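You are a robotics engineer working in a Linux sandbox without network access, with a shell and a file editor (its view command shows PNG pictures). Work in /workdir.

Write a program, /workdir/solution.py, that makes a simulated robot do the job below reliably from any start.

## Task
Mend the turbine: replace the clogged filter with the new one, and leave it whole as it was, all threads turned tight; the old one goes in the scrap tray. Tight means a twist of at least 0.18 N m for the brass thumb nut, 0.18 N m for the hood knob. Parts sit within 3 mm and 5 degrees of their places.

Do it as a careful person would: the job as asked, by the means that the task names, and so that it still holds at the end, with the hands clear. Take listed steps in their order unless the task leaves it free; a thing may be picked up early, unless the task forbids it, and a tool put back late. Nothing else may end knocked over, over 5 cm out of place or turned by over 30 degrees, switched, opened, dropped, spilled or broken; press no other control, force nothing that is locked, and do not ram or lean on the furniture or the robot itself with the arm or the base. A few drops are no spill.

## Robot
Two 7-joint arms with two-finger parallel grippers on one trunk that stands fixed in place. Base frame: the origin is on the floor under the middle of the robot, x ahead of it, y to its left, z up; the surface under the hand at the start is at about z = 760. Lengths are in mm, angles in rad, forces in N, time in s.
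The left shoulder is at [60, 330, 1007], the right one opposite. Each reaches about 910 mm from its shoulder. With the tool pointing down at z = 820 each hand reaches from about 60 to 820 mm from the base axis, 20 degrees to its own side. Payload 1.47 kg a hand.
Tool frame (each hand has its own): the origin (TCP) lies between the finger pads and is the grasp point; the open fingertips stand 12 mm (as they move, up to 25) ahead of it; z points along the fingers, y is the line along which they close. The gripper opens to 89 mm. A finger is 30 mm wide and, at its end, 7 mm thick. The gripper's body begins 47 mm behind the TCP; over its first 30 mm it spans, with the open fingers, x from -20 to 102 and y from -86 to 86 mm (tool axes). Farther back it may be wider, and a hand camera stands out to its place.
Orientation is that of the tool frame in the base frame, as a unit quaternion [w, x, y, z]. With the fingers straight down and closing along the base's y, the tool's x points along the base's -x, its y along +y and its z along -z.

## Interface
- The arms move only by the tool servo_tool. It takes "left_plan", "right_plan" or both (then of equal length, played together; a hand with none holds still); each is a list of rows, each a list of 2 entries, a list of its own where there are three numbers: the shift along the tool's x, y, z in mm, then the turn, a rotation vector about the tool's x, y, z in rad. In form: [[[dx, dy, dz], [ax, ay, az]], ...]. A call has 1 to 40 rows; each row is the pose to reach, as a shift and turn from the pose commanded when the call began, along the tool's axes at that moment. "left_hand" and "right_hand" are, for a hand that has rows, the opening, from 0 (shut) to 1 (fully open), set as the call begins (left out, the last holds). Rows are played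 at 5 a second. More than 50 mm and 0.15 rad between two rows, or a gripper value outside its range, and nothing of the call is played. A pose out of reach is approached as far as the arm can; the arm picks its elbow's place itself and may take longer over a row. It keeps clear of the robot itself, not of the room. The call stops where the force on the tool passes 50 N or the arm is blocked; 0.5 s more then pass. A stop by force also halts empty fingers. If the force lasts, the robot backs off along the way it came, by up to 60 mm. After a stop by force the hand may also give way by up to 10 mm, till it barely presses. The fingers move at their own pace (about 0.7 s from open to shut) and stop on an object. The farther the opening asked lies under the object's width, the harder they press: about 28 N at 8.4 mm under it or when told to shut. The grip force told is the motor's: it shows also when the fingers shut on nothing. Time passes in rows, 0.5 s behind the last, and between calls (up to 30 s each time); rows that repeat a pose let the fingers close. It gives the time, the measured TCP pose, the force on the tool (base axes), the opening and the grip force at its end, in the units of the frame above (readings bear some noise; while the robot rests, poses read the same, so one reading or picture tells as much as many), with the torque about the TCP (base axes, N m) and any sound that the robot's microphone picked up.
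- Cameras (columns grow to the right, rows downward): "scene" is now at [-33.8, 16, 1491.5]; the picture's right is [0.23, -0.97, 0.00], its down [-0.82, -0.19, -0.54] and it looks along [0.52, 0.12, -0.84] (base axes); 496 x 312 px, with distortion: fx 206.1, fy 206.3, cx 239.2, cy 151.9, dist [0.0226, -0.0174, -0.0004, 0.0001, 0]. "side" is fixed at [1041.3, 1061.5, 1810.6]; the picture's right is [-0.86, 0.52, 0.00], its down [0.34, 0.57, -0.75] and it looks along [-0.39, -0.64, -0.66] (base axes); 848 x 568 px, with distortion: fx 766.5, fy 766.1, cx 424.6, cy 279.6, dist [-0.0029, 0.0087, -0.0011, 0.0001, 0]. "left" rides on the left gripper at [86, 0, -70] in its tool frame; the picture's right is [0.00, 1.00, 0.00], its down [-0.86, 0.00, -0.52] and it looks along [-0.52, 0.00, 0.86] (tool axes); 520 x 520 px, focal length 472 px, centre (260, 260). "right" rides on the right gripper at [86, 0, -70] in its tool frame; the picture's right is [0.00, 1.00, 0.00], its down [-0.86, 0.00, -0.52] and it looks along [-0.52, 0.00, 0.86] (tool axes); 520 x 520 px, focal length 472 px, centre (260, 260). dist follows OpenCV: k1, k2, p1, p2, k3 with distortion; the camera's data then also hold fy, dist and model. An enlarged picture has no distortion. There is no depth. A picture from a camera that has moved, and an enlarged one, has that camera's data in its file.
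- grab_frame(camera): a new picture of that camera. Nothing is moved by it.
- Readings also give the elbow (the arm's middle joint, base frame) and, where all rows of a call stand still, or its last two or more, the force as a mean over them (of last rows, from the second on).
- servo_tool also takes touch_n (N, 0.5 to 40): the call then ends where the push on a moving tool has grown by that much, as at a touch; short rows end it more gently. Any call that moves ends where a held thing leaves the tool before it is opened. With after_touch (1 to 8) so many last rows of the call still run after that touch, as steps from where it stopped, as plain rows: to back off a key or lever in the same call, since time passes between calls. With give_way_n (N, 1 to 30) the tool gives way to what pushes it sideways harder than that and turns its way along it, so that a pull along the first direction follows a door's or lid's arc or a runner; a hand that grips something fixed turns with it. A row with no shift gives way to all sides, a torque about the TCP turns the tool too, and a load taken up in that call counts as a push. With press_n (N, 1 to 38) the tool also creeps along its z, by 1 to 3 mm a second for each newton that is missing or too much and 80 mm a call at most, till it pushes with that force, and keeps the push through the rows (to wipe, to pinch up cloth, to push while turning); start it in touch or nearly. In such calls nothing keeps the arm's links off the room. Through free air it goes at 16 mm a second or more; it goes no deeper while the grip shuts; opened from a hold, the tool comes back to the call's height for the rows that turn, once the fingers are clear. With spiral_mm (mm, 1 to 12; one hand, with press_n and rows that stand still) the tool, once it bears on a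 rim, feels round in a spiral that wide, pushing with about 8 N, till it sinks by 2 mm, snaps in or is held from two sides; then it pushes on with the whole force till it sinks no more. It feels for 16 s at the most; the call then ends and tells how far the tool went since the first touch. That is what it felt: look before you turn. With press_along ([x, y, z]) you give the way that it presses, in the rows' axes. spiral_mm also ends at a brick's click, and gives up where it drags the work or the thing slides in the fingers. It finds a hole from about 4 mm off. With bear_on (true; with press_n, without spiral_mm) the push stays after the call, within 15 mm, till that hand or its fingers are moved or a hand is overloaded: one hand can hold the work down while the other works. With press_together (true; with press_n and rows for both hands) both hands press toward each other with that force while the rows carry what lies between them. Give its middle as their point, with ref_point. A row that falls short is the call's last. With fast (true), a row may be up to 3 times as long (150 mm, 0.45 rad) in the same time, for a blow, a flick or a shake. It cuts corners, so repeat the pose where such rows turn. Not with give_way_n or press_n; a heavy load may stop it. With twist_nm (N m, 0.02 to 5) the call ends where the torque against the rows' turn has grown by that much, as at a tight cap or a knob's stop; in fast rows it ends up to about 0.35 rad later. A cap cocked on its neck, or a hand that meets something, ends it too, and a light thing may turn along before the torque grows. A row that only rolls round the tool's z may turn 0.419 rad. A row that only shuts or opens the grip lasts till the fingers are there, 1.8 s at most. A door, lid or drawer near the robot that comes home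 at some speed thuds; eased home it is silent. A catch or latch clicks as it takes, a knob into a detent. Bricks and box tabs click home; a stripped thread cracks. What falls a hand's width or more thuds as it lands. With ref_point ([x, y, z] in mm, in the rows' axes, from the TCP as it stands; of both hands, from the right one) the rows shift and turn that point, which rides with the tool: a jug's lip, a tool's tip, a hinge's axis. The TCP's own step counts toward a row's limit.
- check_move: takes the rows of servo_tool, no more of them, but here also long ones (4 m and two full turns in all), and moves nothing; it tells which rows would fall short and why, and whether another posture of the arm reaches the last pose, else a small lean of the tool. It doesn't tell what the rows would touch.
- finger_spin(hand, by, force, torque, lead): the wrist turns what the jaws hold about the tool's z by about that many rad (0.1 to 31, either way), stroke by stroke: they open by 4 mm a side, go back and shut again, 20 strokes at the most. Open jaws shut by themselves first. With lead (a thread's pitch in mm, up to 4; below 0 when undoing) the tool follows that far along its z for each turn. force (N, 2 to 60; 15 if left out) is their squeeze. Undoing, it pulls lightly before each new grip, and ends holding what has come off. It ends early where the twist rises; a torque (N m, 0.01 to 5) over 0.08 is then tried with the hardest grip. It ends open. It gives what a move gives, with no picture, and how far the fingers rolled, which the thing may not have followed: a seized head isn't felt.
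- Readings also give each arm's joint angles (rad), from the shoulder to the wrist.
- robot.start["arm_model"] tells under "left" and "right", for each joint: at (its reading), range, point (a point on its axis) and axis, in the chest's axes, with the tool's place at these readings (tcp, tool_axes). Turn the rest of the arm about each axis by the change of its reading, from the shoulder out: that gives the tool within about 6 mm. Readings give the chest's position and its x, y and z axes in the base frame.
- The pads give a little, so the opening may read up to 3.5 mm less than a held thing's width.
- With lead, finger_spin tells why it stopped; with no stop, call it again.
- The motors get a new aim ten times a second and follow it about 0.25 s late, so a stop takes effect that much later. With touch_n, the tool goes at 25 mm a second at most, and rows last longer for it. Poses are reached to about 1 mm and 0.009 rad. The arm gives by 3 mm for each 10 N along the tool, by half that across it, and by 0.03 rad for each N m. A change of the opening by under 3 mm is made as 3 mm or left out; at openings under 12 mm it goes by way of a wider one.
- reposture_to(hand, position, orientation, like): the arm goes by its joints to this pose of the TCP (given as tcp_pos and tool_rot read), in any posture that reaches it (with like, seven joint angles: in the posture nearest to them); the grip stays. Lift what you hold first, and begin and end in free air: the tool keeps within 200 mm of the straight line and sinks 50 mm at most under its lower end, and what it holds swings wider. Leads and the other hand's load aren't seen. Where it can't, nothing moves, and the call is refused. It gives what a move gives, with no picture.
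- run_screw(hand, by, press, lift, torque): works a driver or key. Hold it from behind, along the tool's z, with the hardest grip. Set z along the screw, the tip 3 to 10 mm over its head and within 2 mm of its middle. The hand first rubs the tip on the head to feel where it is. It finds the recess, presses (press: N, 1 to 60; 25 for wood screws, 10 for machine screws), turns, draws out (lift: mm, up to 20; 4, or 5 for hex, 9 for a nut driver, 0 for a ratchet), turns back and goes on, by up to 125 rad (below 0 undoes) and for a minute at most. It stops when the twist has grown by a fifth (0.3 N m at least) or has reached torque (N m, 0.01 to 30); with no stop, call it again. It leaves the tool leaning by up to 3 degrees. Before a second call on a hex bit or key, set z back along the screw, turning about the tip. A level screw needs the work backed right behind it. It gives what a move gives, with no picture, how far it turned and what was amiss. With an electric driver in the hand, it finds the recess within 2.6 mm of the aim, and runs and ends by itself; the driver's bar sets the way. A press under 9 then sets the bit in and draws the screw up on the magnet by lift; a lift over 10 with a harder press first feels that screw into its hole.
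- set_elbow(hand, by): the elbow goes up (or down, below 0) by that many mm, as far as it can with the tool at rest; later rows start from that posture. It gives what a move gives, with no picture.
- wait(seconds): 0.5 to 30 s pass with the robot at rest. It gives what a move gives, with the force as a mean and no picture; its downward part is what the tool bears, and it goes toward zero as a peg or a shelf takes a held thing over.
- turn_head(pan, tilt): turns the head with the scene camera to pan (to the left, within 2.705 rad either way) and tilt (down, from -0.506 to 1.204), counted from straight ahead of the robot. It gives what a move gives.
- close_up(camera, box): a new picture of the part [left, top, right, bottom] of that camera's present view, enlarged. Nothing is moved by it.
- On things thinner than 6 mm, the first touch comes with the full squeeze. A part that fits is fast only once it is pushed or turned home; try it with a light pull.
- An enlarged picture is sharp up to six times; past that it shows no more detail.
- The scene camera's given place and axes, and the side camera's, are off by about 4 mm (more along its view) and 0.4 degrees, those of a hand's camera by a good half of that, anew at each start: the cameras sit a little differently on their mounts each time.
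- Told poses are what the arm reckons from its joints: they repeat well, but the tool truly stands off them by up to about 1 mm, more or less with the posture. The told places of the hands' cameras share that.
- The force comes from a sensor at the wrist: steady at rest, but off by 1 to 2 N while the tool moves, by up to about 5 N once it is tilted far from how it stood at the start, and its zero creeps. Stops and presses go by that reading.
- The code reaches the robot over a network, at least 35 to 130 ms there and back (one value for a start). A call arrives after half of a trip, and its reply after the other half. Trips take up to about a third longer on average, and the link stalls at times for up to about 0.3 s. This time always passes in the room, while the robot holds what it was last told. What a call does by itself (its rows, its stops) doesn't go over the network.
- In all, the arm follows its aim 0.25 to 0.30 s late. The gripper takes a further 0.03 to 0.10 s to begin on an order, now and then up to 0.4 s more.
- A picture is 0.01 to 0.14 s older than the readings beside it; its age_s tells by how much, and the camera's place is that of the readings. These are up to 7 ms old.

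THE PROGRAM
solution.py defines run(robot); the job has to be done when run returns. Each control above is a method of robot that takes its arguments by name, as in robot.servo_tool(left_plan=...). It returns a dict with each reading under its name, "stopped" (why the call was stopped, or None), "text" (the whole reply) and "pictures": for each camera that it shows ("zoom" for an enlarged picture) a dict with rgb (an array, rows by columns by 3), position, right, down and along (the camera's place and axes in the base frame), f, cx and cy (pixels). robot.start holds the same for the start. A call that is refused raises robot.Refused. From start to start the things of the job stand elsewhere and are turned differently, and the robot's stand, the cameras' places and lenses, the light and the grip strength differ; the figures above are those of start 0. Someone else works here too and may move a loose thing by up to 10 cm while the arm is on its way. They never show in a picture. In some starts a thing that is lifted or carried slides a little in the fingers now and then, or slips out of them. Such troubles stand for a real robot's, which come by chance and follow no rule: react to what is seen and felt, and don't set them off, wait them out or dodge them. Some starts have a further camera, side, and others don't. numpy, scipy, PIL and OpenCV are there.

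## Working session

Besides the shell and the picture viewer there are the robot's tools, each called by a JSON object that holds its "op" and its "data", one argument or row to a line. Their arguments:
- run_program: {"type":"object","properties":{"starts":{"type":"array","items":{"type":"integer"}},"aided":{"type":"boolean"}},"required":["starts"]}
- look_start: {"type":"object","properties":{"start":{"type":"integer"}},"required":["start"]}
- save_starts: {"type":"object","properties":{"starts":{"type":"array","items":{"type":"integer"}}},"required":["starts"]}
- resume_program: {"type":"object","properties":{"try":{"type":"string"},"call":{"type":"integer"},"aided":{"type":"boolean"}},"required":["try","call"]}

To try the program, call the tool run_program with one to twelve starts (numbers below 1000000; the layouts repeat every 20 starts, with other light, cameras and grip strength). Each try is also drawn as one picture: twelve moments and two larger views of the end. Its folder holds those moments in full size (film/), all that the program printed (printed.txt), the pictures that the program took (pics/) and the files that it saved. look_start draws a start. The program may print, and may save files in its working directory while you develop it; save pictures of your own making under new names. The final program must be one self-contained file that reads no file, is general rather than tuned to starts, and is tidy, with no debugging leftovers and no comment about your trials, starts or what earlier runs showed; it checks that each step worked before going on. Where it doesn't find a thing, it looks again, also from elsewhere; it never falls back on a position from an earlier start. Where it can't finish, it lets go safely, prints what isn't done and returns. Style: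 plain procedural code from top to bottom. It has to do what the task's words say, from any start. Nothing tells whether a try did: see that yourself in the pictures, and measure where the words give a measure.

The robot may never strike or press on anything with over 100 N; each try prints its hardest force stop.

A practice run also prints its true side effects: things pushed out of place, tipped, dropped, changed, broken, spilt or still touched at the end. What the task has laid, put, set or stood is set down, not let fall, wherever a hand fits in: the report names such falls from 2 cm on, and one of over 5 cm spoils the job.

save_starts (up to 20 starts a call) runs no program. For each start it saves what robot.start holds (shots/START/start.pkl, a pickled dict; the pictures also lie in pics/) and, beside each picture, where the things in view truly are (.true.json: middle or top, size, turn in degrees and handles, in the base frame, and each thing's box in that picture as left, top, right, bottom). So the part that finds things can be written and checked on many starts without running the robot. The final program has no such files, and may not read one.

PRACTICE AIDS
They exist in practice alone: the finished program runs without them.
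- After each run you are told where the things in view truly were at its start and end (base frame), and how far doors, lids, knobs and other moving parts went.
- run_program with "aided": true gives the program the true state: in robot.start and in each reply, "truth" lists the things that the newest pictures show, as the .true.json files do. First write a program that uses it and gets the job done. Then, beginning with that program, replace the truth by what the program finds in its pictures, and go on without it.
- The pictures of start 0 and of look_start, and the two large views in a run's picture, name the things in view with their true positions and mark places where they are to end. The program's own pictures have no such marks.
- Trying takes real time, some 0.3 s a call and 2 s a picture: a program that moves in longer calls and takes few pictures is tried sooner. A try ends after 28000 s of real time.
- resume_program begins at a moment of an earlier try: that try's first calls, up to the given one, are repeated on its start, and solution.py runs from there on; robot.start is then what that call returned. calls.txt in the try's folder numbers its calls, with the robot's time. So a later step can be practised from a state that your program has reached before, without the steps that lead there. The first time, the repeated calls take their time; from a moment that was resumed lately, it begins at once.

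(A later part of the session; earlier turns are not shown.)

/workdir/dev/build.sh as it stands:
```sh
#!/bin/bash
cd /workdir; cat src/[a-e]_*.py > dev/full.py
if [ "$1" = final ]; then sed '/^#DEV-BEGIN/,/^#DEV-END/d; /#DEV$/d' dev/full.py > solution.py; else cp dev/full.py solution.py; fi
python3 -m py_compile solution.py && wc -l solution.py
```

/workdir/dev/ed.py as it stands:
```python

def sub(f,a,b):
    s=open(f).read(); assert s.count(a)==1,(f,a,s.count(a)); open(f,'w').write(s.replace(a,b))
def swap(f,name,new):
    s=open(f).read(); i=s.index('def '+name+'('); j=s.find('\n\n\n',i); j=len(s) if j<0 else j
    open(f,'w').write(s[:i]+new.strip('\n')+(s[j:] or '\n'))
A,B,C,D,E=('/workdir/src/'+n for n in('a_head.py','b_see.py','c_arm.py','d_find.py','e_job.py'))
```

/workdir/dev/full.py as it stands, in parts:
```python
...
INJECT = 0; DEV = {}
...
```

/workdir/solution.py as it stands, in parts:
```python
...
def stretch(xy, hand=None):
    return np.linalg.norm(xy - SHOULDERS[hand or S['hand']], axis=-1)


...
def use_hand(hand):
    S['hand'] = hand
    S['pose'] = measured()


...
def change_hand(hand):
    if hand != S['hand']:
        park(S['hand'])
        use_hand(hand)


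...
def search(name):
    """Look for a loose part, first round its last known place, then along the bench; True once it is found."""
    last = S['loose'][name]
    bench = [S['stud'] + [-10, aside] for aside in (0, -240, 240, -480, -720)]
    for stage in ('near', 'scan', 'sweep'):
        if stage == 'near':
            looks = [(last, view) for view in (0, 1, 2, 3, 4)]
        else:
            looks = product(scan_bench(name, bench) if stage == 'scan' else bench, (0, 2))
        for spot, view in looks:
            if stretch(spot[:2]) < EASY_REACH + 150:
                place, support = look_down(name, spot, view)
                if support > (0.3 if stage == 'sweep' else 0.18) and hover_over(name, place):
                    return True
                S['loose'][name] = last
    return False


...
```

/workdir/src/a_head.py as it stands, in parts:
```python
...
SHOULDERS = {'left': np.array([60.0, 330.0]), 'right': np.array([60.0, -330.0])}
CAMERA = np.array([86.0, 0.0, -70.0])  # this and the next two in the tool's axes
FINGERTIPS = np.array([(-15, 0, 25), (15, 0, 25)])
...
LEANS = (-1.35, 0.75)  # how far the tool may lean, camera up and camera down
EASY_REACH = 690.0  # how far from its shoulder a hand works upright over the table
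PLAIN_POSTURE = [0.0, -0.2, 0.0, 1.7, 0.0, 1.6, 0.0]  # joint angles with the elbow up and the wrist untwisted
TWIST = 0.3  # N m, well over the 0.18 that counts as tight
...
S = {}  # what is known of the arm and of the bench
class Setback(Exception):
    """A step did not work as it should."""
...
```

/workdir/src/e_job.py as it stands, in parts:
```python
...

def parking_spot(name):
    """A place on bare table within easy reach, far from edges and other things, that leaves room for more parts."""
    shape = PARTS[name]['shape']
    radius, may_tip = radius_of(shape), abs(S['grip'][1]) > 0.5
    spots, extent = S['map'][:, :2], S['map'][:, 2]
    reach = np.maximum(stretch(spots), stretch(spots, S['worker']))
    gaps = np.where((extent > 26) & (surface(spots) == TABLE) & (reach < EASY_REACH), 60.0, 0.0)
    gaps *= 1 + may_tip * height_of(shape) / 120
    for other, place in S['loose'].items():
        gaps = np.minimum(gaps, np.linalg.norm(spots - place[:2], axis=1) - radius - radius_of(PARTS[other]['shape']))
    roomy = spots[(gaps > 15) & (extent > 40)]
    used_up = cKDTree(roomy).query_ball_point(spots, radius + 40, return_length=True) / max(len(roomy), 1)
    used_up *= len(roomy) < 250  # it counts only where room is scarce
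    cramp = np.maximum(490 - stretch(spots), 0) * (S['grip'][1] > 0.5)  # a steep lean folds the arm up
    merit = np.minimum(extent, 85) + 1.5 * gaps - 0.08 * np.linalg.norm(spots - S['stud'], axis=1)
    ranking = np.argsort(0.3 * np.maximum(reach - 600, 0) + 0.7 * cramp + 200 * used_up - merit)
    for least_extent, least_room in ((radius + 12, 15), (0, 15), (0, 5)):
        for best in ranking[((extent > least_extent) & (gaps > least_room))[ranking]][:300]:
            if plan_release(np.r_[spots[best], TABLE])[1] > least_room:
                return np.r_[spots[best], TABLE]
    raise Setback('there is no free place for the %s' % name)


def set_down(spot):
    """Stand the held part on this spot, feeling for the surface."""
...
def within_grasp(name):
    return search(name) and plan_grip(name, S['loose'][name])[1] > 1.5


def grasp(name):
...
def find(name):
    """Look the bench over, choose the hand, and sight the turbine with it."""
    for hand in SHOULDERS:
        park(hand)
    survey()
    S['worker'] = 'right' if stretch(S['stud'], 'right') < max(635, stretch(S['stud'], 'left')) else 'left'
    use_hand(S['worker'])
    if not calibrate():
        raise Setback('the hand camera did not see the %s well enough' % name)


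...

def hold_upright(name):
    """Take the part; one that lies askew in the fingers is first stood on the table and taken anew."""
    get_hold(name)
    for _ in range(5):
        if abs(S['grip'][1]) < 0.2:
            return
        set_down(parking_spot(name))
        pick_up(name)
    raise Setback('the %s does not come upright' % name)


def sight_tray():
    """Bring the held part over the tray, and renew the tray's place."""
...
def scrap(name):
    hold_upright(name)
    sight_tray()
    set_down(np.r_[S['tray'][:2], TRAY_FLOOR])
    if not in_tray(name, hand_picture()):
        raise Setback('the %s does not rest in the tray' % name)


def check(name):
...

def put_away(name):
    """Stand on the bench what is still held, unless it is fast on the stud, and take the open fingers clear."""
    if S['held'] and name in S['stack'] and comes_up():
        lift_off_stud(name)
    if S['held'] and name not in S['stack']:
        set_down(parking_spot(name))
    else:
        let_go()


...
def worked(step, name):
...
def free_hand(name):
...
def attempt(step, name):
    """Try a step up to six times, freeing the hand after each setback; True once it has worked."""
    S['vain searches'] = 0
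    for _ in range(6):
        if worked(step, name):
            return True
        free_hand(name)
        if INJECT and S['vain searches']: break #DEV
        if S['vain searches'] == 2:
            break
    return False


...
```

```bash
cd /workdir; rm -rf old/src_068; cp -r src old/src_068; cp solution.py old/final_068_parkfix.py; cd dev; python3 - <<'EOF'
from ed import *
sub(E,'''def parking_spot(name):
    """A place on bare table within easy reach, far from edges and other things, that leaves room for more parts."""
''','''def parking_spot(name, taker=None):
    """A place on bare table, far from edges and other things, that leaves room for more parts.

    It is within easy reach of this hand and of the one that is to take the part from there."""
''')
sub(E,"stretch(spots, S['worker']))","stretch(spots, taker or S['worker']))")
sub(E,"""    raise Setback('there is no free place for the %s' % name)
""","""    S['crowded'] = True
    raise Setback('there is no free place for the %s' % name)
""")
swap(E,'pick_up','''
def take_over(name):
    """Take a resting part with the other hand."""
    change_hand(OTHER[S['hand']])
    if not within_grasp(name):
        S['vain searches'] += 1
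        raise Setback('the %s hand cannot find and reach the %s' % (S['hand'], name))
    grasp(name)


def hand_over(name):
    """Pass the held part to the other hand, by way of the table."""
    set_down(parking_spot(name, OTHER[S['hand']]))
    take_over(name)


def pick_up(name):
    """Take a part that rests on the bench; one that this hand cannot get at is fetched by the other."""
    if stretch(S['loose'][name][:2]) < SIGHT_REACH and within_grasp(name):
        grasp(name)
    else:
        take_over(name)
        hand_over(name)
''')
sub(D,"stretch(spot[:2]) < EASY_REACH + 150","stretch(spot[:2]) < SIGHT_REACH")
sub(A,"""EASY_REACH = 690.0  # how far from its shoulder a hand works upright over the table
""","""EASY_REACH, FULL_REACH = 690.0, 715.0  # how far from its shoulder a hand works upright over the table
SIGHT_REACH = 840.0  # how far from its shoulder it can take a close look
""")
sub(A,"""CAMERA = np""","""OTHER = {'left': 'right', 'right': 'left'}
CAMERA = np""")
sub(E,"""    hold_upright(name)
    sight_tray()
""","""    hold_upright(name)
    if stretch(S['tray'][:2]) > FULL_REACH:
        hand_over(name)
    sight_tray()
""")
sub(E,"""        raise Setback('the %s does not rest in the tray' % name)
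""","""        raise Setback('the %s does not rest in the tray' % name)
    change_hand(S['worker'])
""")
sub(E,'''def put_away(name):''','''def clear_away(name):
    """Make room for the working hand: the other one takes a parked part to its own side of the bench."""
    take_over(name)
    set_down(parking_spot(name, S['hand']))
    change_hand(S['worker'])


def put_away(name):''')
sub(E,"""        if worked(step, name):
            return True
        free_hand(name)
        if S['vain searches'] == 2:
            break
""","""        S['crowded'] = False
        if worked(step, name):
            return True
        free_hand(name)
        if S['vain searches'] >= 3:
            break
        parked = [other for other in ('hood', 'knob', 'nut', 'plate')
                  if other != name and other in S['loose'] and stretch(S['loose'][other][:2]) < FULL_REACH]
        if S['crowded'] and parked and step is not clear_away:
            attempt(clear_away, parked[0])
""")
sub(E,"""    use_hand(S['worker'])
    if not calibrate""","""    if FORCE_LEFT: S['worker'] = 'left' #DEV
    use_hand(S['worker'])
    if not calibrate""")
EOF
grep -n "INJECT" ../src/*.py; sed -n '/^#DEV-BEGIN/,/^#DEV-END/p' ../src/a_head.py; sed -n '/^def worked/,$p' ../src/e_job.py
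```

```text
../src/a_head.py:72:INJECT = 0; DEV = {}
../src/a_head.py:94:            if INJECT and 'rng' not in DEV:
../src/a_head.py:96:                DEV['steps'] = set(DEV['rng'].choice(np.arange(1, 11), INJECT, replace=False).tolist())
../src/a_head.py:97:            if INJECT and name == 'servo_tool' and S['held'] and S.get('step') in DEV['steps'] and len(kw[S['hand'] + '_plan']) > 5:
../src/a_head.py:112:                    note('INJECTED', S['held'], callers, 'foot', foot, 'off', at[k, :2] - S['stud'], off)
../src/d_find.py:230:        if INJECT and stage == 'sweep': break #DEV
../src/e_job.py:367:        if INJECT and S['vain searches']: break #DEV
#DEV-BEGIN
import pickle, time, copy, sys
INJECT = 0; DEV = {}
LOG = open('log.txt', 'w'); REC = []; SNAP = {}
np.set_printoptions(suppress=True, precision=2, linewidth=250)
TRUE = {'old filter': 'clogged filter', 'new filter': 'new filter', 'plate': 'filter plate', 'nut': 'brass thumb nut', 'hood': 'filter hood', 'knob': 'hood knob', 'case': 'spray turbine'}
def note(*a):
    print('#%d %.0fs' % (S.get('calls', 0), S['reading']['clock']), *[round(float(x), 2) if isinstance(x, (float, np.floating)) else x for x in a], file=LOG, flush=True)
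def truth(name):
    for t in S.get('truth', []):
        if t['name'] == TRUE.get(name) and 'centre' in t:
            return 'TRUE %s tilt %s z %s' % (t['centre'], t['tilt'], t['foot_top_z'])
    return ''
def record(tag, name, pic, result, support, **more):
    REC.append(dict(call=pic['call'], tag=tag, name=name, result=np.array(result), support=support, pose=measured(), mount=S['mount'] * (S['hand'] == S['worker']), truth=S.get('truth'), stud=np.array(S.get('stud', 0)), head=pic.get('head'), **more))
    pickle.dump(REC, open('records.pkl', 'wb'))
    note(tag, name, 'pic', pic['call'], np.array(result), 'support', support, truth(name))
def dump():
    pickle.dump((SNAP, S.get('map')), open('snap.pkl', 'wb'))
class Spy:
    def __init__(self, robot): self.robot, self.start, self.Refused = robot, robot.start, robot.Refused
    def __getattr__(self, name):
        def call(**kw):
            SNAP[S.get('calls', 0)] = copy.deepcopy({k: v for k, v in S.items() if k not in ('robot', 'reading', 'map', 'head view', 'truth')})
            if INJECT and 'rng' not in DEV:
                DEV['rng'] = np.random.default_rng(int(self.start['pictures']['scene']['rgb'].sum()))
                DEV['steps'] = set(DEV['rng'].choice(np.arange(1, 11), INJECT, replace=False).tolist())
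            if INJECT and name == 'servo_tool' and S['held'] and S.get('step') in DEV['steps'] and len(kw[S['hand'] + '_plan']) > 5:
                rng = DEV['rng']; key = S['hand'] + '_plan'; plan = kw[key]; callers = [sys._getframe(k).f_code.co_name for k in (2, 3)]
                mode = DEV.setdefault(S['step'], rng.random() < 0.65)
                at = S['pose'][:3] + np.array([p[0] for p in plan]) @ attitude(S['pose']).T
                rows = np.flatnonzero(np.linalg.norm(at[:, :2] - S['stud'], axis=1) < 22)
                if len(rows) and (mode and callers[0] == 'feel_to' and callers[1] in ('lift_off_stud', 'put_on') or not mode and callers[0] == 'follow'):
                    if callers[1] == 'put_on': rows = rows[:max(2, len(rows) - 16)]
                    DEV['steps'].discard(S['step']); k = int(rng.choice(rows))
                    self.robot.servo_tool(**{key: plan[:k + 1]})
                    foot = held_foot(S['pose']) + at[k, 2] - S['pose'][2]
                    free = foot > STUD_TIP or S['held'].endswith('filter') and foot > 850 or S['held'] == 'hood' and foot > 865
                    a = rng.uniform(0, 6.3); off = rng.uniform(0, 5) * free * np.array([np.cos(a), np.sin(a), 0]); tilt = rng.normal(0, 0.025, 3) * free
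                    self.robot.servo_tool(**{key: [[off.tolist(), tilt.tolist()]] * 2})
                    self.robot.servo_tool(**{key: [[[0, 0, 0], [0, 0, 0]]] * 3, S['hand'] + '_hand': min((S['width'] + 12) / 89, 1.0)})
                    r = dict(self.robot.servo_tool(**{key: [[[0, 0, 0], [0, 0, 0]]]}), stopped='the thing left the tool'); S['calls'] += 4
                    note('INJECTED', S['held'], callers, 'foot', foot, 'off', at[k, :2] - S['stud'], off)
                    return r
            r = getattr(self.robot, name)(**kw); S['calls'] = S.get('calls', 0) + 1
            if r.get('pictures'):
                S['truth'] = r.get('truth', [])
                for p in r['pictures'].values(): p['call'] = S['calls']
            if name in ('servo_tool', 'finger_spin', 'wait') and 'hand' in S:
                h = S['hand']
                extra = {k: v for k, v in r.items() if not k.startswith(('left', 'right', 'chest', 'head', 'text', 'pictures', 'truth', 'clock', 'stopped', 'arm_model'))}
                print('   #%d %.0fs' % (S['calls'], r['clock']), name[:5], {k: v for k, v in kw.items() if not k.endswith(('plan', 'hand'))} or '', r[h + '_tcp_pos'], 'j', ' '.join('%.1f' % a for a in r[h + '_joint angles']), 'F', r[h + '_ft_force'], 'Tz', r[h + '_wrist_torque'][2], 'w', r[h + '_width'], (r['stopped'] or '')[:120], extra or '', file=LOG, flush=True)
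            return r
        return call
#DEV-END
def worked(step, name):
    try:
        step(name)
    except (Setback, S['robot'].Refused) as trouble:
        print('Setback:', trouble)
        note('SETBACK', trouble) #DEV
        return False
    return True


def free_hand(name):
    for way in (put_away, put_away, put_down_here):
        if worked(way, name):
            break
    worked(change_hand, S['worker'])
    if name in S['loose'] and np.linalg.norm(S['loose'][name][:2] - S['stud']) < radius_of(PARTS[name]['shape']) + 2:
        del S['loose'][name]  # it fell over the stud, so that is where to look first
        S['stack'].append(name)


def attempt(step, name):
    """Try a step up to six times, freeing the hand after each setback; True once it has worked."""
    S['vain searches'] = 0
    for _ in range(6):
        if worked(step, name):
            return True
        free_hand(name)
        if INJECT and S['vain searches']: break #DEV
        if S['vain searches'] == 2:
            break
    return False


STEPS = [(find, 'turbine'), (remove, 'knob'), (remove, 'hood'), (remove, 'nut'), (remove, 'plate'),
         (scrap, 'old filter'), (install, 'new filter'), (install, 'plate'), (install, 'nut'), (install, 'hood'),
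         (install, 'knob'), (check, 'old filter')]


def work(steps):
    for number, (step, name) in enumerate(steps):
        S['step'] = len(STEPS) - len(steps) + number #DEV
        if not attempt(step, name):
            print('Not done:', ', '.join('%s the %s' % (left.__name__, what) for left, what in steps[number:]))
            break
    else:
        print('Done.')
    attempt(park, S['hand'])


def run(robot):
    robot = Spy(robot) #DEV
    S.update(robot=robot, reading=robot.start, worker='right', held=None, width=0.0, sighted=False, mount=np.zeros(6),
             blocked=[], loose={}, stack=['old filter', 'plate', 'nut', 'hood', 'knob'])
    S['head shift'] = np.zeros(2)
    try: work(STEPS) #DEV
    finally: dump() #DEV
    return #DEV
    work(STEPS)Traceback (most recent call last):
  File "<stdin>", line 64, in <module>
  File "/workdir/dev/ed.py", line 3, in sub
    s=open(f).read(); assert s.count(a)==1,(f,a,s.count(a)); open(f,'w').write(s.replace(a,b))
                             ^^^^^^^^^^^^^
AssertionError: ('/workdir/src/e_job.py', "        if worked(step, name):\n            return True\n        free_hand(name)\n        if S['vain searches'] == 2:\n            break\n", 0)
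```

```bash
cd /workdir/dev; python3 - <<'EOF'
from ed import *
sub(E,"""        if worked(step, name):
            return True
        free_hand(name)
        if INJECT and S['vain searches']: break #DEV
        if S['vain searches'] == 2:
            break
""","""        S['crowded'] = False
        if worked(step, name):
            return True
        free_hand(name)
        if INJECT and S['vain searches']: break #DEV
        if S['vain searches'] >= 3:
            break
        parked = [other for other in ('hood', 'knob', 'nut', 'plate')
                  if other != name and other in S['loose'] and stretch(S['loose'][other][:2]) < FULL_REACH]
        if S['crowded'] and parked and step is not clear_away:
            attempt(clear_away, parked[0])
""")
sub(E,'''freeing the hand after each setback; True once it has worked."""''','''freeing the hand and making room after a setback; True once it has worked."""''')
sub(E,"""    use_hand(S['worker'])
    if not calibrate""","""    if FORCE_LEFT: S['worker'] = 'left' #DEV
    use_hand(S['worker'])
    if not calibrate""")
sub(A,"INJECT = 0; DEV = {}","INJECT = 0; FORCE_LEFT = 1; DEV = {}")
EOF
./build.sh; cd ..; diff -r old/src_068 src; cat dev/summ.py
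```

```text
1505 solution.py
diff -r old/src_068/a_head.py src/a_head.py
21a22
> OTHER = {'left': 'right', 'right': 'left'}
29c30,31
< EASY_REACH = 690.0  # how far from its shoulder a hand works upright over the table
---
> EASY_REACH, FULL_REACH = 690.0, 715.0  # how far from its shoulder a hand works upright over the table
> SIGHT_REACH = 840.0  # how far from its shoulder it can take a close look
70c72
< INJECT = 0; DEV = {}
---
> INJECT = 0; FORCE_LEFT = 1; DEV = {}
diff -r old/src_068/d_find.py src/d_find.py
236c236
<             if stretch(spot[:2]) < EASY_REACH + 150:
---
>             if stretch(spot[:2]) < SIGHT_REACH:
diff -r old/src_068/e_job.py src/e_job.py
19,20c19,22
< def parking_spot(name):
<     """A place on bare table within easy reach, far from edges and other things, that leaves room for more parts."""
---
> def parking_spot(name, taker=None):
>     """A place on bare table, far from edges and other things, that leaves room for more parts.
> 
>     It is within easy reach of this hand and of the one that is to take the part from there."""
24c26
<     reach = np.maximum(stretch(spots), stretch(spots, S['worker']))
---
>     reach = np.maximum(stretch(spots), stretch(spots, taker or S['worker']))
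38a41
>     S['crowded'] = True
78,79c81,83
< def pick_up(name):
<     """Take a part that rests on the bench; one that the working hand cannot get at is first moved by the other."""
---
> def take_over(name):
>     """Take a resting part with the other hand."""
>     change_hand(OTHER[S['hand']])
81,89c85,86
<         change_hand('left' if S['worker'] == 'right' else 'right')
<         if not within_grasp(name):
<             S['vain searches'] += 1
<             raise Setback('neither hand can find and reach the %s' % name)
<         grasp(name)
<         set_down(parking_spot(name))
<         change_hand(S['worker'])
<         if not within_grasp(name):
<             raise Setback('the %s is still out of reach' % name)
---
>         S['vain searches'] += 1
>         raise Setback('the %s hand cannot find and reach the %s' % (S['hand'], name))
92a90,104
> def hand_over(name):
>     """Pass the held part to the other hand, by way of the table."""
>     set_down(parking_spot(name, OTHER[S['hand']]))
>     take_over(name)
> 
> 
> def pick_up(name):
>     """Take a part that rests on the bench; one that this hand cannot get at is fetched by the other."""
>     if stretch(S['loose'][name][:2]) < SIGHT_REACH and within_grasp(name):
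>         grasp(name)
>     else:
>         take_over(name)
>         hand_over(name)
> 
> 
223a236
>     if FORCE_LEFT: S['worker'] = 'left' #DEV
270a284,285
>     if stretch(S['tray'][:2]) > FULL_REACH:
>         hand_over(name)
274a290
>     change_hand(S['worker'])
298a315,321
> def clear_away(name):
>     """Make room for the working hand: the other one takes a parked part to its own side of the bench."""
>     take_over(name)
>     set_down(parking_spot(name, S['hand']))
>     change_hand(S['worker'])
> 
> 
339c362
<     """Try a step up to six times, freeing the hand after each setback; True once it has worked."""
---
>     """Try a step up to six times, freeing the hand and making room after a setback; True once it has worked."""
341a365
>         S['crowded'] = False
346c370
<         if S['vain searches'] == 2:
---
>         if S['vain searches'] >= 3:
347a372,375
>         parked = [other for other in ('hood', 'knob', 'nut', 'plate')
>                   if other != name and other in S['loose'] and stretch(S['loose'][other][:2]) < FULL_REACH]
>         if S['crowded'] and parked and step is not clear_away:
>             attempt(clear_away, parked[0])
import sys,glob,re,pickle,numpy as np
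np.set_printoptions(suppress=True,precision=1,linewidth=200)
for a in sys.argv[1:]:
  for run in sorted(glob.glob('/workdir/runs/'+a)):
    R=pickle.load(open(run+'/records.pkl','rb')); L=open(run+'/log.txt').read().splitlines()
    mins={}
    for r in R: mins.setdefault(r['tag'],[]).append((round(float(r['support']),2),r['name'],r['call']))
    print(run.split('/')[-1],' '.join('%s %.2f %s#%d;'%(t,*min(v)) for t,v in mins.items()))
    for r in R:
        if r['tag']=='held' and (abs(r['result'][3])>.04 or abs(r['result'][0])>2.8 or abs(r['result'][2])>2.2):
            print('    held',r['name'],r['call'],r['result'][:3],'%.2f'%r['result'][3],'%.2f'%r['support'])
    far={}
    for l in L:
        m=re.search(r'touch (.*) (True|False) dz (\S+)',l)
        if m and (abs(float(m.group(3)))>1.8 or m.group(2)=='False'): print('   ',l[:150])
        m=re.search(r'(set down|tight) .* dz (\S+)',l)
        if m and abs(float(m.group(2)))>2: print('   ',l[:150])
        if 'SETBACK' in l or 'spiral' in l or 'left the tool' in l: print('   ',l[:200])
    for r in R:
        if r['tag']=='far' and 'near' in r and np.linalg.norm(r['near'][:2]-r['result'][:2])>6: print('    moved',r['name'],r['call'],r['near'],r['result'])
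```

{"op": "run_program", "data": {
  "starts": [5111,5131,5103,5123,5107,5127,5114,5117,5104,5124,5118,5151]
}}

```text
start 5111: the program ran to its end; ended at 1383 s after 401 calls; force stops 0; side effects: none; picture: runs/068_start5111/film.png
truly, at the start (base frame, mm): new filter middle [462.0, -10.0, 782.0], turned 111.0 degrees; filter hood middle [575.0, -30.0, 884.0], turned -90.0 degrees; hood knob middle [575.0, -30.0, 942.0], turned -90.0 degrees; scrap tray top [590.0, -220.0, 764.0], turned -90.0 degrees; spray turbine middle [575.0, -23.0, 851.0], turned -90.0 degrees; spray turbine leaflet middle [575.0, 311.0, 893.0], turned -96.0 degrees
truly, at the end (base frame, mm): new filter middle [575.0, -30.0, 861.0], turned -107.0 degrees; filter hood middle [575.0, -31.0, 884.0], turned -106.0 degrees; hood knob middle [575.0, -30.0, 942.0], turned -42.0 degrees; clogged filter middle [588.0, -223.0, 786.0], turned -103.0 degrees; scrap tray top [590.0, -220.0, 764.0], turned -90.0 degrees
Setback: there is no free place for the plate
Setback: there is no free place for the plate
Setback: there is no free place for the plate
Done.

start 5131: the program ran to its end; ended at 1373 s after 394 calls; force stops 0; side effects: none; picture: runs/068_start5131/film.png
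truly, at the start (base frame, mm): new filter middle [462.0, -10.0, 782.0], turned 111.0 degrees; filter hood middle [575.0, -30.0, 884.0], turned -90.0 degrees; hood knob middle [575.0, -30.0, 942.0], turned -90.0 degrees; scrap tray top [590.0, -220.0, 764.0], turned -90.0 degrees; spray turbine middle [575.0, -23.0, 851.0], turned -90.0 degrees; spray turbine leaflet middle [575.0, 311.0, 893.0], turned -96.0 degrees
truly, at the end (base frame, mm): new filter middle [575.0, -31.0, 861.0], turned -107.0 degrees; filter hood middle [575.0, -31.0, 884.0], turned -107.0 degrees; hood knob middle [575.0, -30.0, 942.0], turned -44.0 degrees; clogged filter middle [590.0, -218.0, 786.0], turned -164.0 degrees; scrap tray top [590.0, -220.0, 764.0], turned -90.0 degrees
Setback: there is no free place for the plate
Setback: there is no free place for the plate
Setback: there is no free place for the plate
Done.

start 5103: the program ran to its end; ended at 3295 s after 621 calls; force stops 0; side effects: none; picture: runs/068_start5103/film.png
truly, at the start (base frame, mm): new filter middle [448.0, -63.0, 782.0], turned 114.0 degrees; filter hood middle [575.0, -80.0, 884.0], turned -90.0 degrees; hood knob middle [575.0, -80.0, 942.0], turned -90.0 degrees; scrap tray top [590.0, -270.0, 764.0], turned -90.0 degrees
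truly, at the end (base frame, mm): new filter middle [575.0, -79.0, 861.0], turned 64.0 degrees; filter plate middle [576.0, -79.0, 891.0], turned -8.0 degrees; filter hood middle [461.0, -227.0, 809.0], turned -106.0 degrees; brass thumb nut middle [575.0, -79.0, 904.0], turned 118.0 degrees; hood knob middle [438.0, -143.0, 768.0], turned 85.0 degrees; clogged filter middle [588.0, -271.0, 786.0], turned -22.0 degrees; scrap tray top [590.0, -270.0, 764.0], turned -90.0 degrees
Setback: the hood does not lift off the stud
Setback: the old filter slipped from the fingers
Setback: the old filter slipped from the fingers
Setback: the new filter slipped from the fingers
Setback: the nut is not in its seat
Setback: the nut is not in its seat
Setback: the nut is not in its seat
Setback: the nut does not go down the stud
Setback: the nut is not in its seat
Setback: the nut is not in its seat
Not done: install the nut, install the hood, install the knob, check the old filter

start 5123: the program ran to its end; ended at 1555 s after 448 calls; force stops 0; side effects: none; picture: runs/068_start5123/film.png
truly, at the start (base frame, mm): new filter middle [448.0, -63.0, 782.0], turned 114.0 degrees; filter hood middle [575.0, -80.0, 884.0], turned -90.0 degrees; hood knob middle [575.0, -80.0, 942.0], turned -90.0 degrees; scrap tray top [590.0, -270.0, 764.0], turned -90.0 degrees; spray turbine leaflet middle [557.0, 321.0, 893.0], turned -82.0 degrees; spray turbine middle [575.0, -73.0, 851.0], turned -90.0 degrees; rack pole middle [734.0, 118.0, 874.0], turned -152.0 degrees
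truly, at the end (base frame, mm): new filter middle [575.0, -80.0, 861.0], turned 63.0 degrees; filter hood middle [575.0, -80.0, 884.0], turned -90.0 degrees; hood knob middle [575.0, -80.0, 942.0], turned -69.0 degrees; clogged filter middle [589.0, -269.0, 786.0], turned -178.0 degrees; scrap tray top [590.0, -270.0, 764.0], turned -90.0 degrees
Setback: the hood does not lift off the stud
Setback: there is no free place for the plate
Setback: there is no free place for the plate
Setback: there is no free place for the plate
Setback: the arm fell short of the stud
Setback: the arm fell short of the stud
Done.

start 5107: the program ran to its end; ended at 1286 s after 336 calls; force stops 0; side effects: none; picture: runs/068_start5107/film.png
truly, at the start (base frame, mm): new filter middle [371.0, -70.0, 782.0], turned 116.0 degrees; filter hood middle [525.0, -80.0, 884.0], turned -90.0 degrees; hood knob middle [525.0, -80.0, 942.0], turned -90.0 degrees; scrap tray top [540.0, -270.0, 764.0], turned -90.0 degrees
truly, at the end (base frame, mm): new filter middle [525.0, -80.0, 861.0], turned 127.0 degrees; filter hood middle [525.0, -80.0, 884.0], turned -90.0 degrees; hood knob middle [525.0, -80.0, 942.0], turned -106.0 degrees; clogged filter middle [540.0, -270.0, 786.0], turned 7.0 degrees; scrap tray top [540.0, -270.0, 764.0], turned -90.0 degrees
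Done.

start 5127: the program ran to its end; ended at 914 s after 248 calls; force stops 0; side effects: st filter old was dropped, not set down; picture: runs/068_start5127/film.png
truly, at the start (base frame, mm): new filter middle [371.0, -70.0, 782.0], turned 116.0 degrees; filter hood middle [525.0, -80.0, 884.0], turned -90.0 degrees; hood knob middle [525.0, -80.0, 942.0], turned -90.0 degrees; scrap tray top [540.0, -270.0, 764.0], turned -90.0 degrees; spray turbine middle [525.0, -73.0, 851.0], turned -90.0 degrees; scrap tray middle [540.0, -270.0, 772.0], turned -90.0 degrees
truly, at the end (base frame, mm): new filter middle [371.0, -70.0, 782.0], turned 116.0 degrees; filter plate middle [398.0, 11.0, 767.0], turned -19.0 degrees; filter hood middle [409.0, -253.0, 809.0], turned -108.0 degrees; brass thumb nut middle [385.0, 84.0, 766.0], turned -74.0 degrees; hood knob middle [397.0, -170.0, 768.0], turned -166.0 degrees; clogged filter middle [636.0, -173.0, 788.0], turned 11.0 degrees; scrap tray top [540.0, -272.0, 764.0], turned -90.0 degrees
Setback: the old filter slipped from the fingers
Setback: the old filter slipped from the fingers
Setback: the right hand cannot find and reach the old filter
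Setback: the right hand cannot find and reach the old filter
Setback: the right hand cannot find and reach the old filter
Not done: scrap the old filter, install the new filter, install the plate, install the nut, install the hood, install the knob, check the old filter

start 5114: the program ran to its end; ended at 1331 s after 341 calls; force stops 0; side effects: none; picture: runs/068_start5114/film.png
truly, at the start (base frame, mm): new filter middle [400.0, 72.0, 782.0], turned -37.0 degrees; filter hood middle [525.0, -30.0, 884.0], turned -90.0 degrees; hood knob middle [525.0, -30.0, 942.0], turned -90.0 degrees; scrap tray top [540.0, -220.0, 764.0], turned -90.0 degrees; spray turbine middle [525.0, -23.0, 851.0], turned -90.0 degrees; rack pole middle [684.0, 168.0, 874.0], turned -152.0 degrees
truly, at the end (base frame, mm): new filter middle [525.0, -31.0, 861.0], turned -38.0 degrees; filter hood middle [525.0, -31.0, 884.0], turned -87.0 degrees; hood knob middle [525.0, -30.0, 942.0], turned -56.0 degrees; clogged filter middle [538.0, -221.0, 786.0], turned 14.0 degrees; scrap tray top [540.0, -220.0, 764.0], turned -90.0 degrees
Done.

start 5117: the program ran to its end; ended at 1357 s after 365 calls; force stops 0; side effects: none; picture: runs/068_start5117/film.png
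truly, at the start (base frame, mm): new filter middle [462.0, 116.0, 782.0], turned -114.0 degrees; filter hood middle [525.0, -30.0, 884.0], turned -90.0 degrees; hood knob middle [525.0, -30.0, 942.0], turned -90.0 degrees; scrap tray top [540.0, -220.0, 764.0], turned -90.0 degrees; spray turbine middle [525.0, -23.0, 851.0], turned -90.0 degrees; spray turbine leaflet middle [495.0, 381.0, 893.0], turned -90.0 degrees; rack pole middle [684.0, 168.0, 874.0], turned -152.0 degrees; scrap tray middle [540.0, -220.0, 772.0], turned -90.0 degrees; rack pole middle [698.0, -8.0, 874.0], turned 161.0 degrees
truly, at the end (base frame, mm): new filter middle [525.0, -31.0, 861.0], turned -78.0 degrees; filter hood middle [526.0, -31.0, 884.0], turned -90.0 degrees; hood knob middle [525.0, -31.0, 942.0], turned -67.0 degrees; clogged filter middle [542.0, -220.0, 786.0], turned -124.0 degrees; scrap tray top [540.0, -220.0, 764.0], turned -90.0 degrees; spray turbine leaflet middle [495.0, 381.0, 893.0], turned -90.0 degrees
Setback: the fingers did not get round the plate
Done.

start 5104: the program ran to its end; ended at 1269 s after 324 calls; force stops 0; side effects: none; picture: runs/068_start5104/film.png
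truly, at the start (base frame, mm): new filter middle [452.0, 84.0, 782.0], turned -172.0 degrees; filter hood middle [575.0, 70.0, 884.0], turned -90.0 degrees; hood knob middle [575.0, 70.0, 942.0], turned -90.0 degrees; scrap tray top [590.0, -120.0, 764.0], turned -90.0 degrees; spray turbine middle [575.0, 77.0, 851.0], turned -90.0 degrees; spray turbine leaflet middle [554.0, 458.0, 893.0], turned -96.0 degrees
truly, at the end (base frame, mm): new filter middle [575.0, 69.0, 861.0], turned 147.0 degrees; filter hood middle [576.0, 69.0, 884.0], turned -91.0 degrees; hood knob middle [575.0, 69.0, 942.0], turned -61.0 degrees; clogged filter middle [591.0, -121.0, 786.0], turned -115.0 degrees; scrap tray top [590.0, -120.0, 764.0], turned -90.0 degrees
Done.

start 5124: the program ran to its end; ended at 1279 s after 324 calls; force stops 0; side effects: none; picture: runs/068_start5124/film.png
truly, at the start (base frame, mm): new filter middle [452.0, 84.0, 782.0], turned -172.0 degrees; filter hood middle [575.0, 70.0, 884.0], turned -90.0 degrees; hood knob middle [575.0, 70.0, 942.0], turned -90.0 degrees; scrap tray top [590.0, -120.0, 764.0], turned -90.0 degrees; spray turbine middle [575.0, 77.0, 851.0], turned -90.0 degrees; scrap tray middle [590.0, -120.0, 772.0], turned -90.0 degrees
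truly, at the end (base frame, mm): new filter middle [575.0, 70.0, 861.0], turned 144.0 degrees; filter hood middle [575.0, 69.0, 884.0], turned -90.0 degrees; hood knob middle [575.0, 70.0, 942.0], turned -57.0 degrees; clogged filter middle [592.0, -121.0, 786.0], turned -115.0 degrees; scrap tray top [590.0, -120.0, 764.0], turned -90.0 degrees
Done.

start 5118: the program ran to its end; ended at 1298 s after 325 calls; force stops 0; side effects: none; picture: runs/068_start5118/film.png
truly, at the start (base frame, mm): new filter middle [447.0, 224.0, 782.0], turned -1.0 degrees; filter hood middle [575.0, 120.0, 884.0], turned -90.0 degrees; hood knob middle [575.0, 120.0, 942.0], turned -90.0 degrees; scrap tray top [590.0, -70.0, 764.0], turned -90.0 degrees
truly, at the end (base frame, mm): new filter middle [575.0, 120.0, 861.0], turned -8.0 degrees; filter hood middle [575.0, 120.0, 884.0], turned -91.0 degrees; hood knob middle [575.0, 120.0, 942.0], turned -57.0 degrees; clogged filter middle [593.0, -70.0, 786.0], turned -128.0 degrees; scrap tray top [590.0, -70.0, 764.0], turned -90.0 degrees
Done.

start 5151: the program ran to its end; ended at 1413 s after 390 calls; force stops 0; side effects: none; picture: runs/068_start5151/film.png
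truly, at the start (base frame, mm): new filter middle [462.0, -10.0, 782.0], turned 111.0 degrees; filter hood middle [575.0, -30.0, 884.0], turned -90.0 degrees; hood knob middle [575.0, -30.0, 942.0], turned -90.0 degrees; scrap tray top [590.0, -220.0, 764.0], turned -90.0 degrees
truly, at the end (base frame, mm): new filter middle [575.0, -30.0, 861.0], turned -107.0 degrees; filter hood middle [575.0, -30.0, 884.0], turned -105.0 degrees; hood knob middle [575.0, -30.0, 942.0], turned -33.0 degrees; clogged filter middle [591.0, -219.0, 786.0], turned -9.0 degrees; scrap tray top [590.0, -220.0, 764.0], turned -90.0 degrees
Setback: there is no free place for the old filter
Setback: there is no free place for the old filter
Setback: there is no free place for the old filter
Done.
```

```bash
cd /workdir; L=runs/068_start5103/log.txt; grep -v '^   #' $L | cut -c1-200 | sed -n '/hood does not lift/,$p' | grep -v -E 'watch|other ' | head -150
```

```text
#66 288s SETBACK the hood does not lift off the stud
#70 296s held hood pic 70 [-0.27 -0.5   0.26  0.  ] support 0.55 
#72 300s set down hood [ 460.93 -226.82  760.  ] dz -0.26 tilt 0.0
#77 307s       tilt 0.0 [ 460.56 -226.71    0.      0.  ] 0.73
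#77 307s far hood pic 77 [ 460.56 -226.71  809.5     0.      0.  ] support 0.73 
#77 307s       tilt 0.0 [446.98 -62.69   0.     0.  ] 0.77
#77 307s       tilt 0.0 [ 437.24 -142.43    0.      0.  ] 0.66
#79 309s       tilt 0.0 [ 460.56 -226.27    0.      0.  ] 0.65
#79 309s near hood pic 79 [ 460.56 -226.27  809.5     0.      0.  ] support 0.65 
#82 313s case case pic 82 [575.23 -80.39  -0.  ] support 0.75 
#84 315s tip tip pic 84 [574.48 -79.59 942.  ] support 0.48 
#86 317s top nut pic 86 [575.01 -80.28 901.12] support 0.68 
#87 317s       tilt 0.0 [445.49 -62.19   0.     0.  ] 0.72
#88 317s       tilt 0.0 [ 436.46 -142.69    0.      0.  ] 0.73
#89 317s       tilt 0.0 [ 459.55 -227.27    0.      0.  ] 0.69
#106 548s held nut pic 106 [ 0.35  0.33 -2.19  0.  ] support 0.73 
#108 552s set down nut [436.93  85.18 760.  ] dz 1.49 tilt 0.0
#113 560s case case pic 113 [575.23 -79.96  -0.  ] support 0.73 
#115 562s tip tip pic 115 [574.37 -79.21 942.  ] support 0.46 
#117 564s top plate pic 117 [573.62 -79.28 883.06] support 0.6 
#118 564s       tilt 0.0 [445.49 -62.19   0.     0.  ] 0.72
#119 564s       tilt 0.0 [ 436.46 -142.69    0.      0.  ] 0.74
#120 564s       tilt 0.0 [ 459.55 -227.27    0.      0.  ] 0.69
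#121 564s       tilt 0.0 [436.65  87.22   0.     0.  ] 0.76
#128 581s held plate pic 128 [-0.43  0.1  -0.7   0.  ] support 0.59 
#130 586s set down plate [436.93  13.18 760.  ] dz 0.5 tilt 0.0
#135 593s case case pic 135 [575.12 -79.96  -0.  ] support 0.74 
#137 595s tip tip pic 137 [574.21 -79.32 942.  ] support 0.48 
#139 597s top old filter pic 139 [573.93 -79.6  838.81] support 0.67 
#140 597s       tilt 0.0 [445.49 -62.19   0.     0.  ] 0.72
#141 597s       tilt 0.0 [ 436.46 -142.69    0.      0.  ] 0.74
#142 597s       tilt 0.0 [ 459.55 -227.27    0.      0.  ] 0.69
#143 597s       tilt 0.0 [436.65  87.22   0.     0.  ] 0.76
#144 597s       tilt 0.0 [435.84  12.78   0.     0.  ] 0.53
#151 618s held old filter pic 151 [-0.41  0.   -0.16  0.  ] support 0.62 
#153 624s set down old filter [496.93  61.18 760.  ] dz 1.06 tilt 0.0
#159 641s       tilt 0.0 [500.17  59.32   0.     0.  ] 0.78
#159 641s far old filter pic 159 [500.17  59.32 782.5    0.     0.  ] support 0.78 
#159 641s       tilt 0.0 [449.97 -63.68   0.     0.  ] 0.78
#159 641s       tilt 0.0 [ 440.11 -143.74    0.      0.  ] 0.62
#159 641s       tilt 0.0 [ 463.57 -225.6     0.      0.  ] 0.31
#159 641s       tilt 0.0 [441.27  84.06   0.     0.  ] 0.81
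#159 641s       tilt 0.0 [440.54  11.05   0.     0.  ] 0.52
#161 648s       tilt 0.0 [499.12  61.86   0.     0.  ] 0.67
#161 648s near old filter pic 161 [499.12  61.86 782.5    0.     0.  ] support 0.67 
#161 648s grip pose old filter [499.12  61.86 818.5   -1.87   0.    -0.  ] (array([ 0.,  0., 36.]), np.float64(0.0)) room 18.53
#167 672s SETBACK the old filter slipped from the fingers
#171 681s       tilt 0.0 [445.49 -62.19   0.     0.  ] 0.73
#172 681s       tilt 0.0 [ 436.46 -142.69    0.      0.  ] 0.74
#173 681s       tilt 0.0 [ 459.55 -227.27    0.      0.  ] 0.69
#174 681s       tilt 0.0 [436.65  87.22   0.     0.  ] 0.77
#175 681s       tilt 0.0 [435.84  12.78   0.     0.  ] 0.52
#178 689s       tilt 0.0 [495.34  61.9    0.     0.  ] 0.73
#178 689s far old filter pic 178 [495.34  61.9  782.5    0.     0.  ] support 0.73 
#178 689s       tilt 0.0 [446.98 -62.69   0.     0.  ] 0.75
#178 689s       tilt 0.0 [544.14 -88.72   0.     0.  ] 0.07
#178 689s       tilt 0.0 [ 348.39 -338.43    0.      0.  ] 0.0
#178 689s       tilt 0.0 [437.87  86.     0.     0.  ] 0.68
#178 689s       tilt 0.0 [437.08  11.79   0.     0.  ] 0.56
#180 692s       tilt 0.0 [495.69  61.9    0.     0.  ] 0.69
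#180 692s near old filter pic 180 [495.69  61.9  782.5    0.     0.  ] support 0.69 
#180 692s grip pose old filter [495.69  61.9  818.5   -1.95   0.    -0.  ] (array([ 0.,  0., 36.]), np.float64(0.0)) room 18.95
#187 704s held old filter pic 187 [0.41 0.35 0.16 0.  ] support 0.6 
#189 711s set down old filter [496.93  61.18 760.  ] dz 0.25 tilt 0.0
#195 729s       tilt 0.0 [500.56  59.16   0.     0.  ] 0.78
#195 729s far old filter pic 195 [500.56  59.16 782.5    0.     0.  ] support 0.78 
#195 729s       tilt 0.0 [450.21 -63.19   0.     0.  ] 0.78
#195 729s       tilt 0.0 [ 440.63 -142.95    0.      0.  ] 0.62
#195 729s       tilt 0.0 [ 463.23 -225.26    0.      0.  ] 0.31
#195 729s       tilt 0.0 [441.51  84.55   0.     0.  ] 0.81
#195 729s       tilt 0.0 [440.3   11.29   0.     0.  ] 0.52
#197 737s       tilt 0.0 [499.33  61.43   0.     0.  ] 0.67
#197 737s near old filter pic 197 [499.33  61.43 782.5    0.     0.  ] support 0.67 
#197 737s grip pose old filter [499.33  61.43 818.5   -1.87   0.    -0.  ] (array([ 0.,  0., 36.]), np.float64(0.0)) room 18.9
#204 762s SETBACK the old filter slipped from the fingers
#208 770s       tilt 0.0 [445.49 -62.19   0.     0.  ] 0.72
#209 770s       tilt 0.0 [ 436.46 -142.69    0.      0.  ] 0.74
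#210 770s       tilt 0.0 [ 459.55 -227.27    0.      0.  ] 0.69
#211 770s       tilt 0.0 [436.65  87.22   0.     0.  ] 0.76
#212 770s       tilt 0.0 [435.84  12.78   0.     0.  ] 0.52
#215 777s       tilt 0.0 [500.53  51.1    0.     0.  ] 0.75
#215 777s far old filter pic 215 [500.53  51.1  782.5    0.     0.  ] support 0.75 
#215 777s       tilt 0.0 [446.98 -63.43   0.     0.  ] 0.77
#215 777s       tilt 0.0 [ 436.72 -144.      0.      0.  ] 0.67
#215 777s       tilt 0.0 [ 459.89 -227.27    0.      0.  ] 0.39
#215 777s       tilt 0.0 [437.63  85.52   0.     0.  ] 0.8
#215 777s       tilt 0.0 [436.83  11.29   0.     0.  ] 0.52
#217 786s       tilt 0.0 [500.53  50.75   0.     0.  ] 0.65
#217 786s near old filter pic 217 [500.53  50.75 782.5    0.     0.  ] support 0.65 
#217 786s grip pose old filter [500.53  50.75 818.5   -1.56   0.     0.  ] (array([ 0.,  0., 36.]), np.float64(0.0)) room 16.48
#224 805s held old filter pic 224 [ 0.22  0.25 -1.12 -0.  ] support 0.61 
#226 812s set down old filter [496.93  61.18 760.  ] dz 1.12 tilt 0.0
#232 829s       tilt 0.0 [500.29  60.05   0.     0.  ] 0.78
#232 829s far old filter pic 232 [500.29  60.05 782.5    0.     0.  ] support 0.78 
#232 829s       tilt 0.0 [450.21 -63.43   0.     0.  ] 0.78
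#232 829s       tilt 0.0 [ 440.63 -142.95    0.      0.  ] 0.61
#232 829s       tilt 0.0 [ 464.91 -225.6     0.      0.  ] 0.32
#232 829s       tilt 0.0 [441.51  84.3    0.     0.  ] 0.8
#232 829s       tilt 0.0 [440.54  11.05   0.     0.  ] 0.52
#234 837s       tilt 0.0 [499.06  62.5    0.     0.  ] 0.65
#234 837s near old filter pic 234 [499.06  62.5  782.5    0.     0.  ] support 0.65 
#234 837s grip pose old filter [499.06  62.5  818.5   -1.87   0.    -0.  ] (array([ 0.,  0., 36.]), np.float64(0.0)) room 17.9
#242 868s tray tray pic 242 [ 588.65 -273.04   -0.  ] support 0.51 
#244 871s held old filter pic 244 [ 1.01  1.55 -0.84 -0.01] support 0.4 
#246 877s set down old filter [ 588.65 -273.04  764.  ] dz 0.93 tilt 0.0
#249 880s       tilt 0.0 [ 588.53 -274.41    0.      0.  ] 0.73
#249 880s scrapped old filter pic 249 [ 588.53 -274.41  786.5     0.      0.  ] support 0.73 
#253 892s case case pic 253 [575.15 -80.26  -0.  ] support 0.77 
#255 894s tip tip pic 255 [573.28 -79.35 942.  ] support 0.46 
#256 894s       tilt 0.0 [ 436.46 -142.69    0.      0.  ] 0.75
#257 894s       tilt 0.0 [ 459.55 -227.27    0.      0.  ] 0.69
#258 894s       tilt 0.0 [436.65  86.25   0.     0.  ] 0.49
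#259 894s       tilt 0.0 [436.33  13.77   0.     0.  ] 0.58
#260 894s       tilt 0.0 [ 588.31 -271.69    0.      0.  ] 0.78
#263 900s       tilt 0.0 [446.73 -62.94   0.     0.  ] 0.73
#263 900s far new filter pic 263 [446.73 -62.94 782.5    0.     0.  ] support 0.73 
#263 900s       tilt 0.0 [ 436.98 -143.47    0.      0.  ] 0.79
#263 900s       tilt 0.0 [ 412.68 -162.48    0.      0.  ] 0.17
#263 900s       tilt 0.0 [437.63  85.76   0.     0.  ] 0.8
#263 900s       tilt 0.0 [435.84  12.04   0.     0.  ] 0.58
#263 900s       tilt 0.0 [ 540.82 -183.16    0.      0.  ] 0.14
#265 908s       tilt 0.0 [447.26 -62.85   0.     0.  ] 0.59
#265 908s       tilt 1.57 [441.22 -69.5    0.     3.04] 0.28
#265 908s near new filter pic 265 [447.26 -62.85 782.5    0.     0.  ] support 0.59 
#265 908s grip pose new filter [447.26 -62.85 818.5    0.21  -0.     0.  ] (array([ 0.,  0., 36.]), np.float64(0.0)) room 27.1
#272 924s check case pic 272 [575.53 -80.28  -0.01] support 0.59 
#273 924s held new filter pic 273 [ 0.04 -0.85  2.19 -0.  ] support 0.61 
#275 930s SETBACK the new filter slipped from the fingers
#280 936s case case pic 280 [575.15 -80.47  -0.  ] support 0.78 
#282 938s tip tip pic 282 [573.22 -78.92 942.  ] support 0.47 
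#284 939s top new filter pic 284 [574.16 -79.86 840.88] support 0.69 
#285 939s       tilt 0.0 [ 436.46 -142.69    0.      0.  ] 0.75
#286 939s       tilt 0.0 [ 459.55 -227.27    0.      0.  ] 0.69
#287 939s       tilt 0.0 [437.14  85.76   0.     0.  ] 0.43
#288 939s       tilt 0.0 [436.33  14.27   0.     0.  ] 0.57
#289 939s       tilt 0.0 [ 588.31 -272.18    0.      0.  ] 0.78
#296 958s check case pic 296 [575.1  -80.42  -0.  ] support 0.58 
#297 958s held new filter pic 297 [ 1.21 -0.25 -1.45 -0.01] support 0.58 
#300 974s touch new filter True dz 2.64 [ 0.21 -0.88]
#303 993s touch new filter True dz 1.24 [ 1.11 -2.18]
#308 999s case case pic 308 [575.1  -80.23  -0.  ] support 0.78 
#310 1001s tip tip pic 310 [573.38 -78.84 942.  ] support 0.44 
#312 1003s top new filter pic 312 [574.23 -80.15 840.59] support 0.69 
#313 1003s       tilt 0.0 [ 436.46 -142.69    0.      0.  ] 0.75
#314 1003s       tilt 0.0 [ 459.55 -227.27    0.      0.  ] 0.69
#315 1003s       tilt 0.0 [437.14  86.25   0.     0.  ] 0.5
#316 1003s       tilt 0.0 [ 588.31 -272.18    0.      0.  ] 0.78
#319 1008s       tilt 0.0 [436.33  12.28   0.     0.  ] 0.51
#319 1008s       tilt 3.14 [436.58  10.8    0.     0.  ] 0.49
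#319 1008s far plate pic 319 [436.33  12.28 767.     0.     0.  ] support 0.51 
```

```bash
cd /workdir; L=runs/068_start5127/log.txt; grep -n 'old filter' $L | cut -c1-200 | head -70
```

```text
147:#139 646s top old filter pic 139 [524.77 -79.95 839.  ] support 0.68 
163:#149 659s SETBACK the old filter slipped from the fingers
172:#158 669s top old filter pic 158 [524.6  -79.89 838.81] support 0.68 
189:#170 691s held old filter pic 170 [-0.23  0.45  0.3   0.  ] support 0.6 
192:#172 696s set down old filter [444.24  70.95 760.  ] dz -0.1 tilt 0.0
199:#178 713s far old filter pic 178 [447.76  71.97 782.5    0.     0.  ] support 0.76 
215:#181 729s near old filter pic 181 [445.14  70.57 782.5    0.     0.  ] support 0.47 
216:#181 729s grip pose old filter [445.14  70.57 818.5   -1.59   0.    -0.  ] (array([ 0.,  0., 36.]), np.float64(0.0)) room 7.42
223:#187 745s SETBACK the old filter slipped from the fingers
241:#198 762s far old filter pic 198 [ 635.8  -173.19  787.85    1.57   -1.38] support 0.54 
255:#200 771s near old filter pic 200 [ 635.97 -173.19  787.85    1.57   -1.38] support 0.56 
261:#204 784s far old filter pic 204 [ 637.19 -172.14  787.85    1.57   -1.38] support 0.62 
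276:#206 798s near old filter pic 206 [ 639.29 -173.11  787.85    1.57    4.9 ] support 0.48 
277:#206 798s SETBACK the right hand cannot find and reach the old filter
295:#217 818s far old filter pic 217 [ 635.63 -173.28  787.85    1.57   -1.38] support 0.65 
309:#219 824s near old filter pic 219 [ 635.9  -173.19  787.85    1.57   -1.38] support 0.55 
315:#223 837s far old filter pic 223 [ 637.12 -172.15  787.85    1.57   -1.39] support 0.62 
330:#225 850s near old filter pic 225 [ 639.57 -173.2   787.85    1.57    4.9 ] support 0.47 
331:#225 850s SETBACK the right hand cannot find and reach the old filter
349:#236 871s far old filter pic 236 [ 635.74 -173.02  787.85    1.57   -1.38] support 0.65 
363:#238 877s near old filter pic 238 [ 636.09 -173.11  787.85    1.57   -1.38] support 0.55 
369:#242 889s far old filter pic 242 [ 637.3  -172.07  787.85    1.57   -1.38] support 0.62 
384:#244 902s near old filter pic 244 [ 639.49 -173.03  787.85    1.57    4.9 ] support 0.47 
385:#244 902s SETBACK the right hand cannot find and reach the old filter
```

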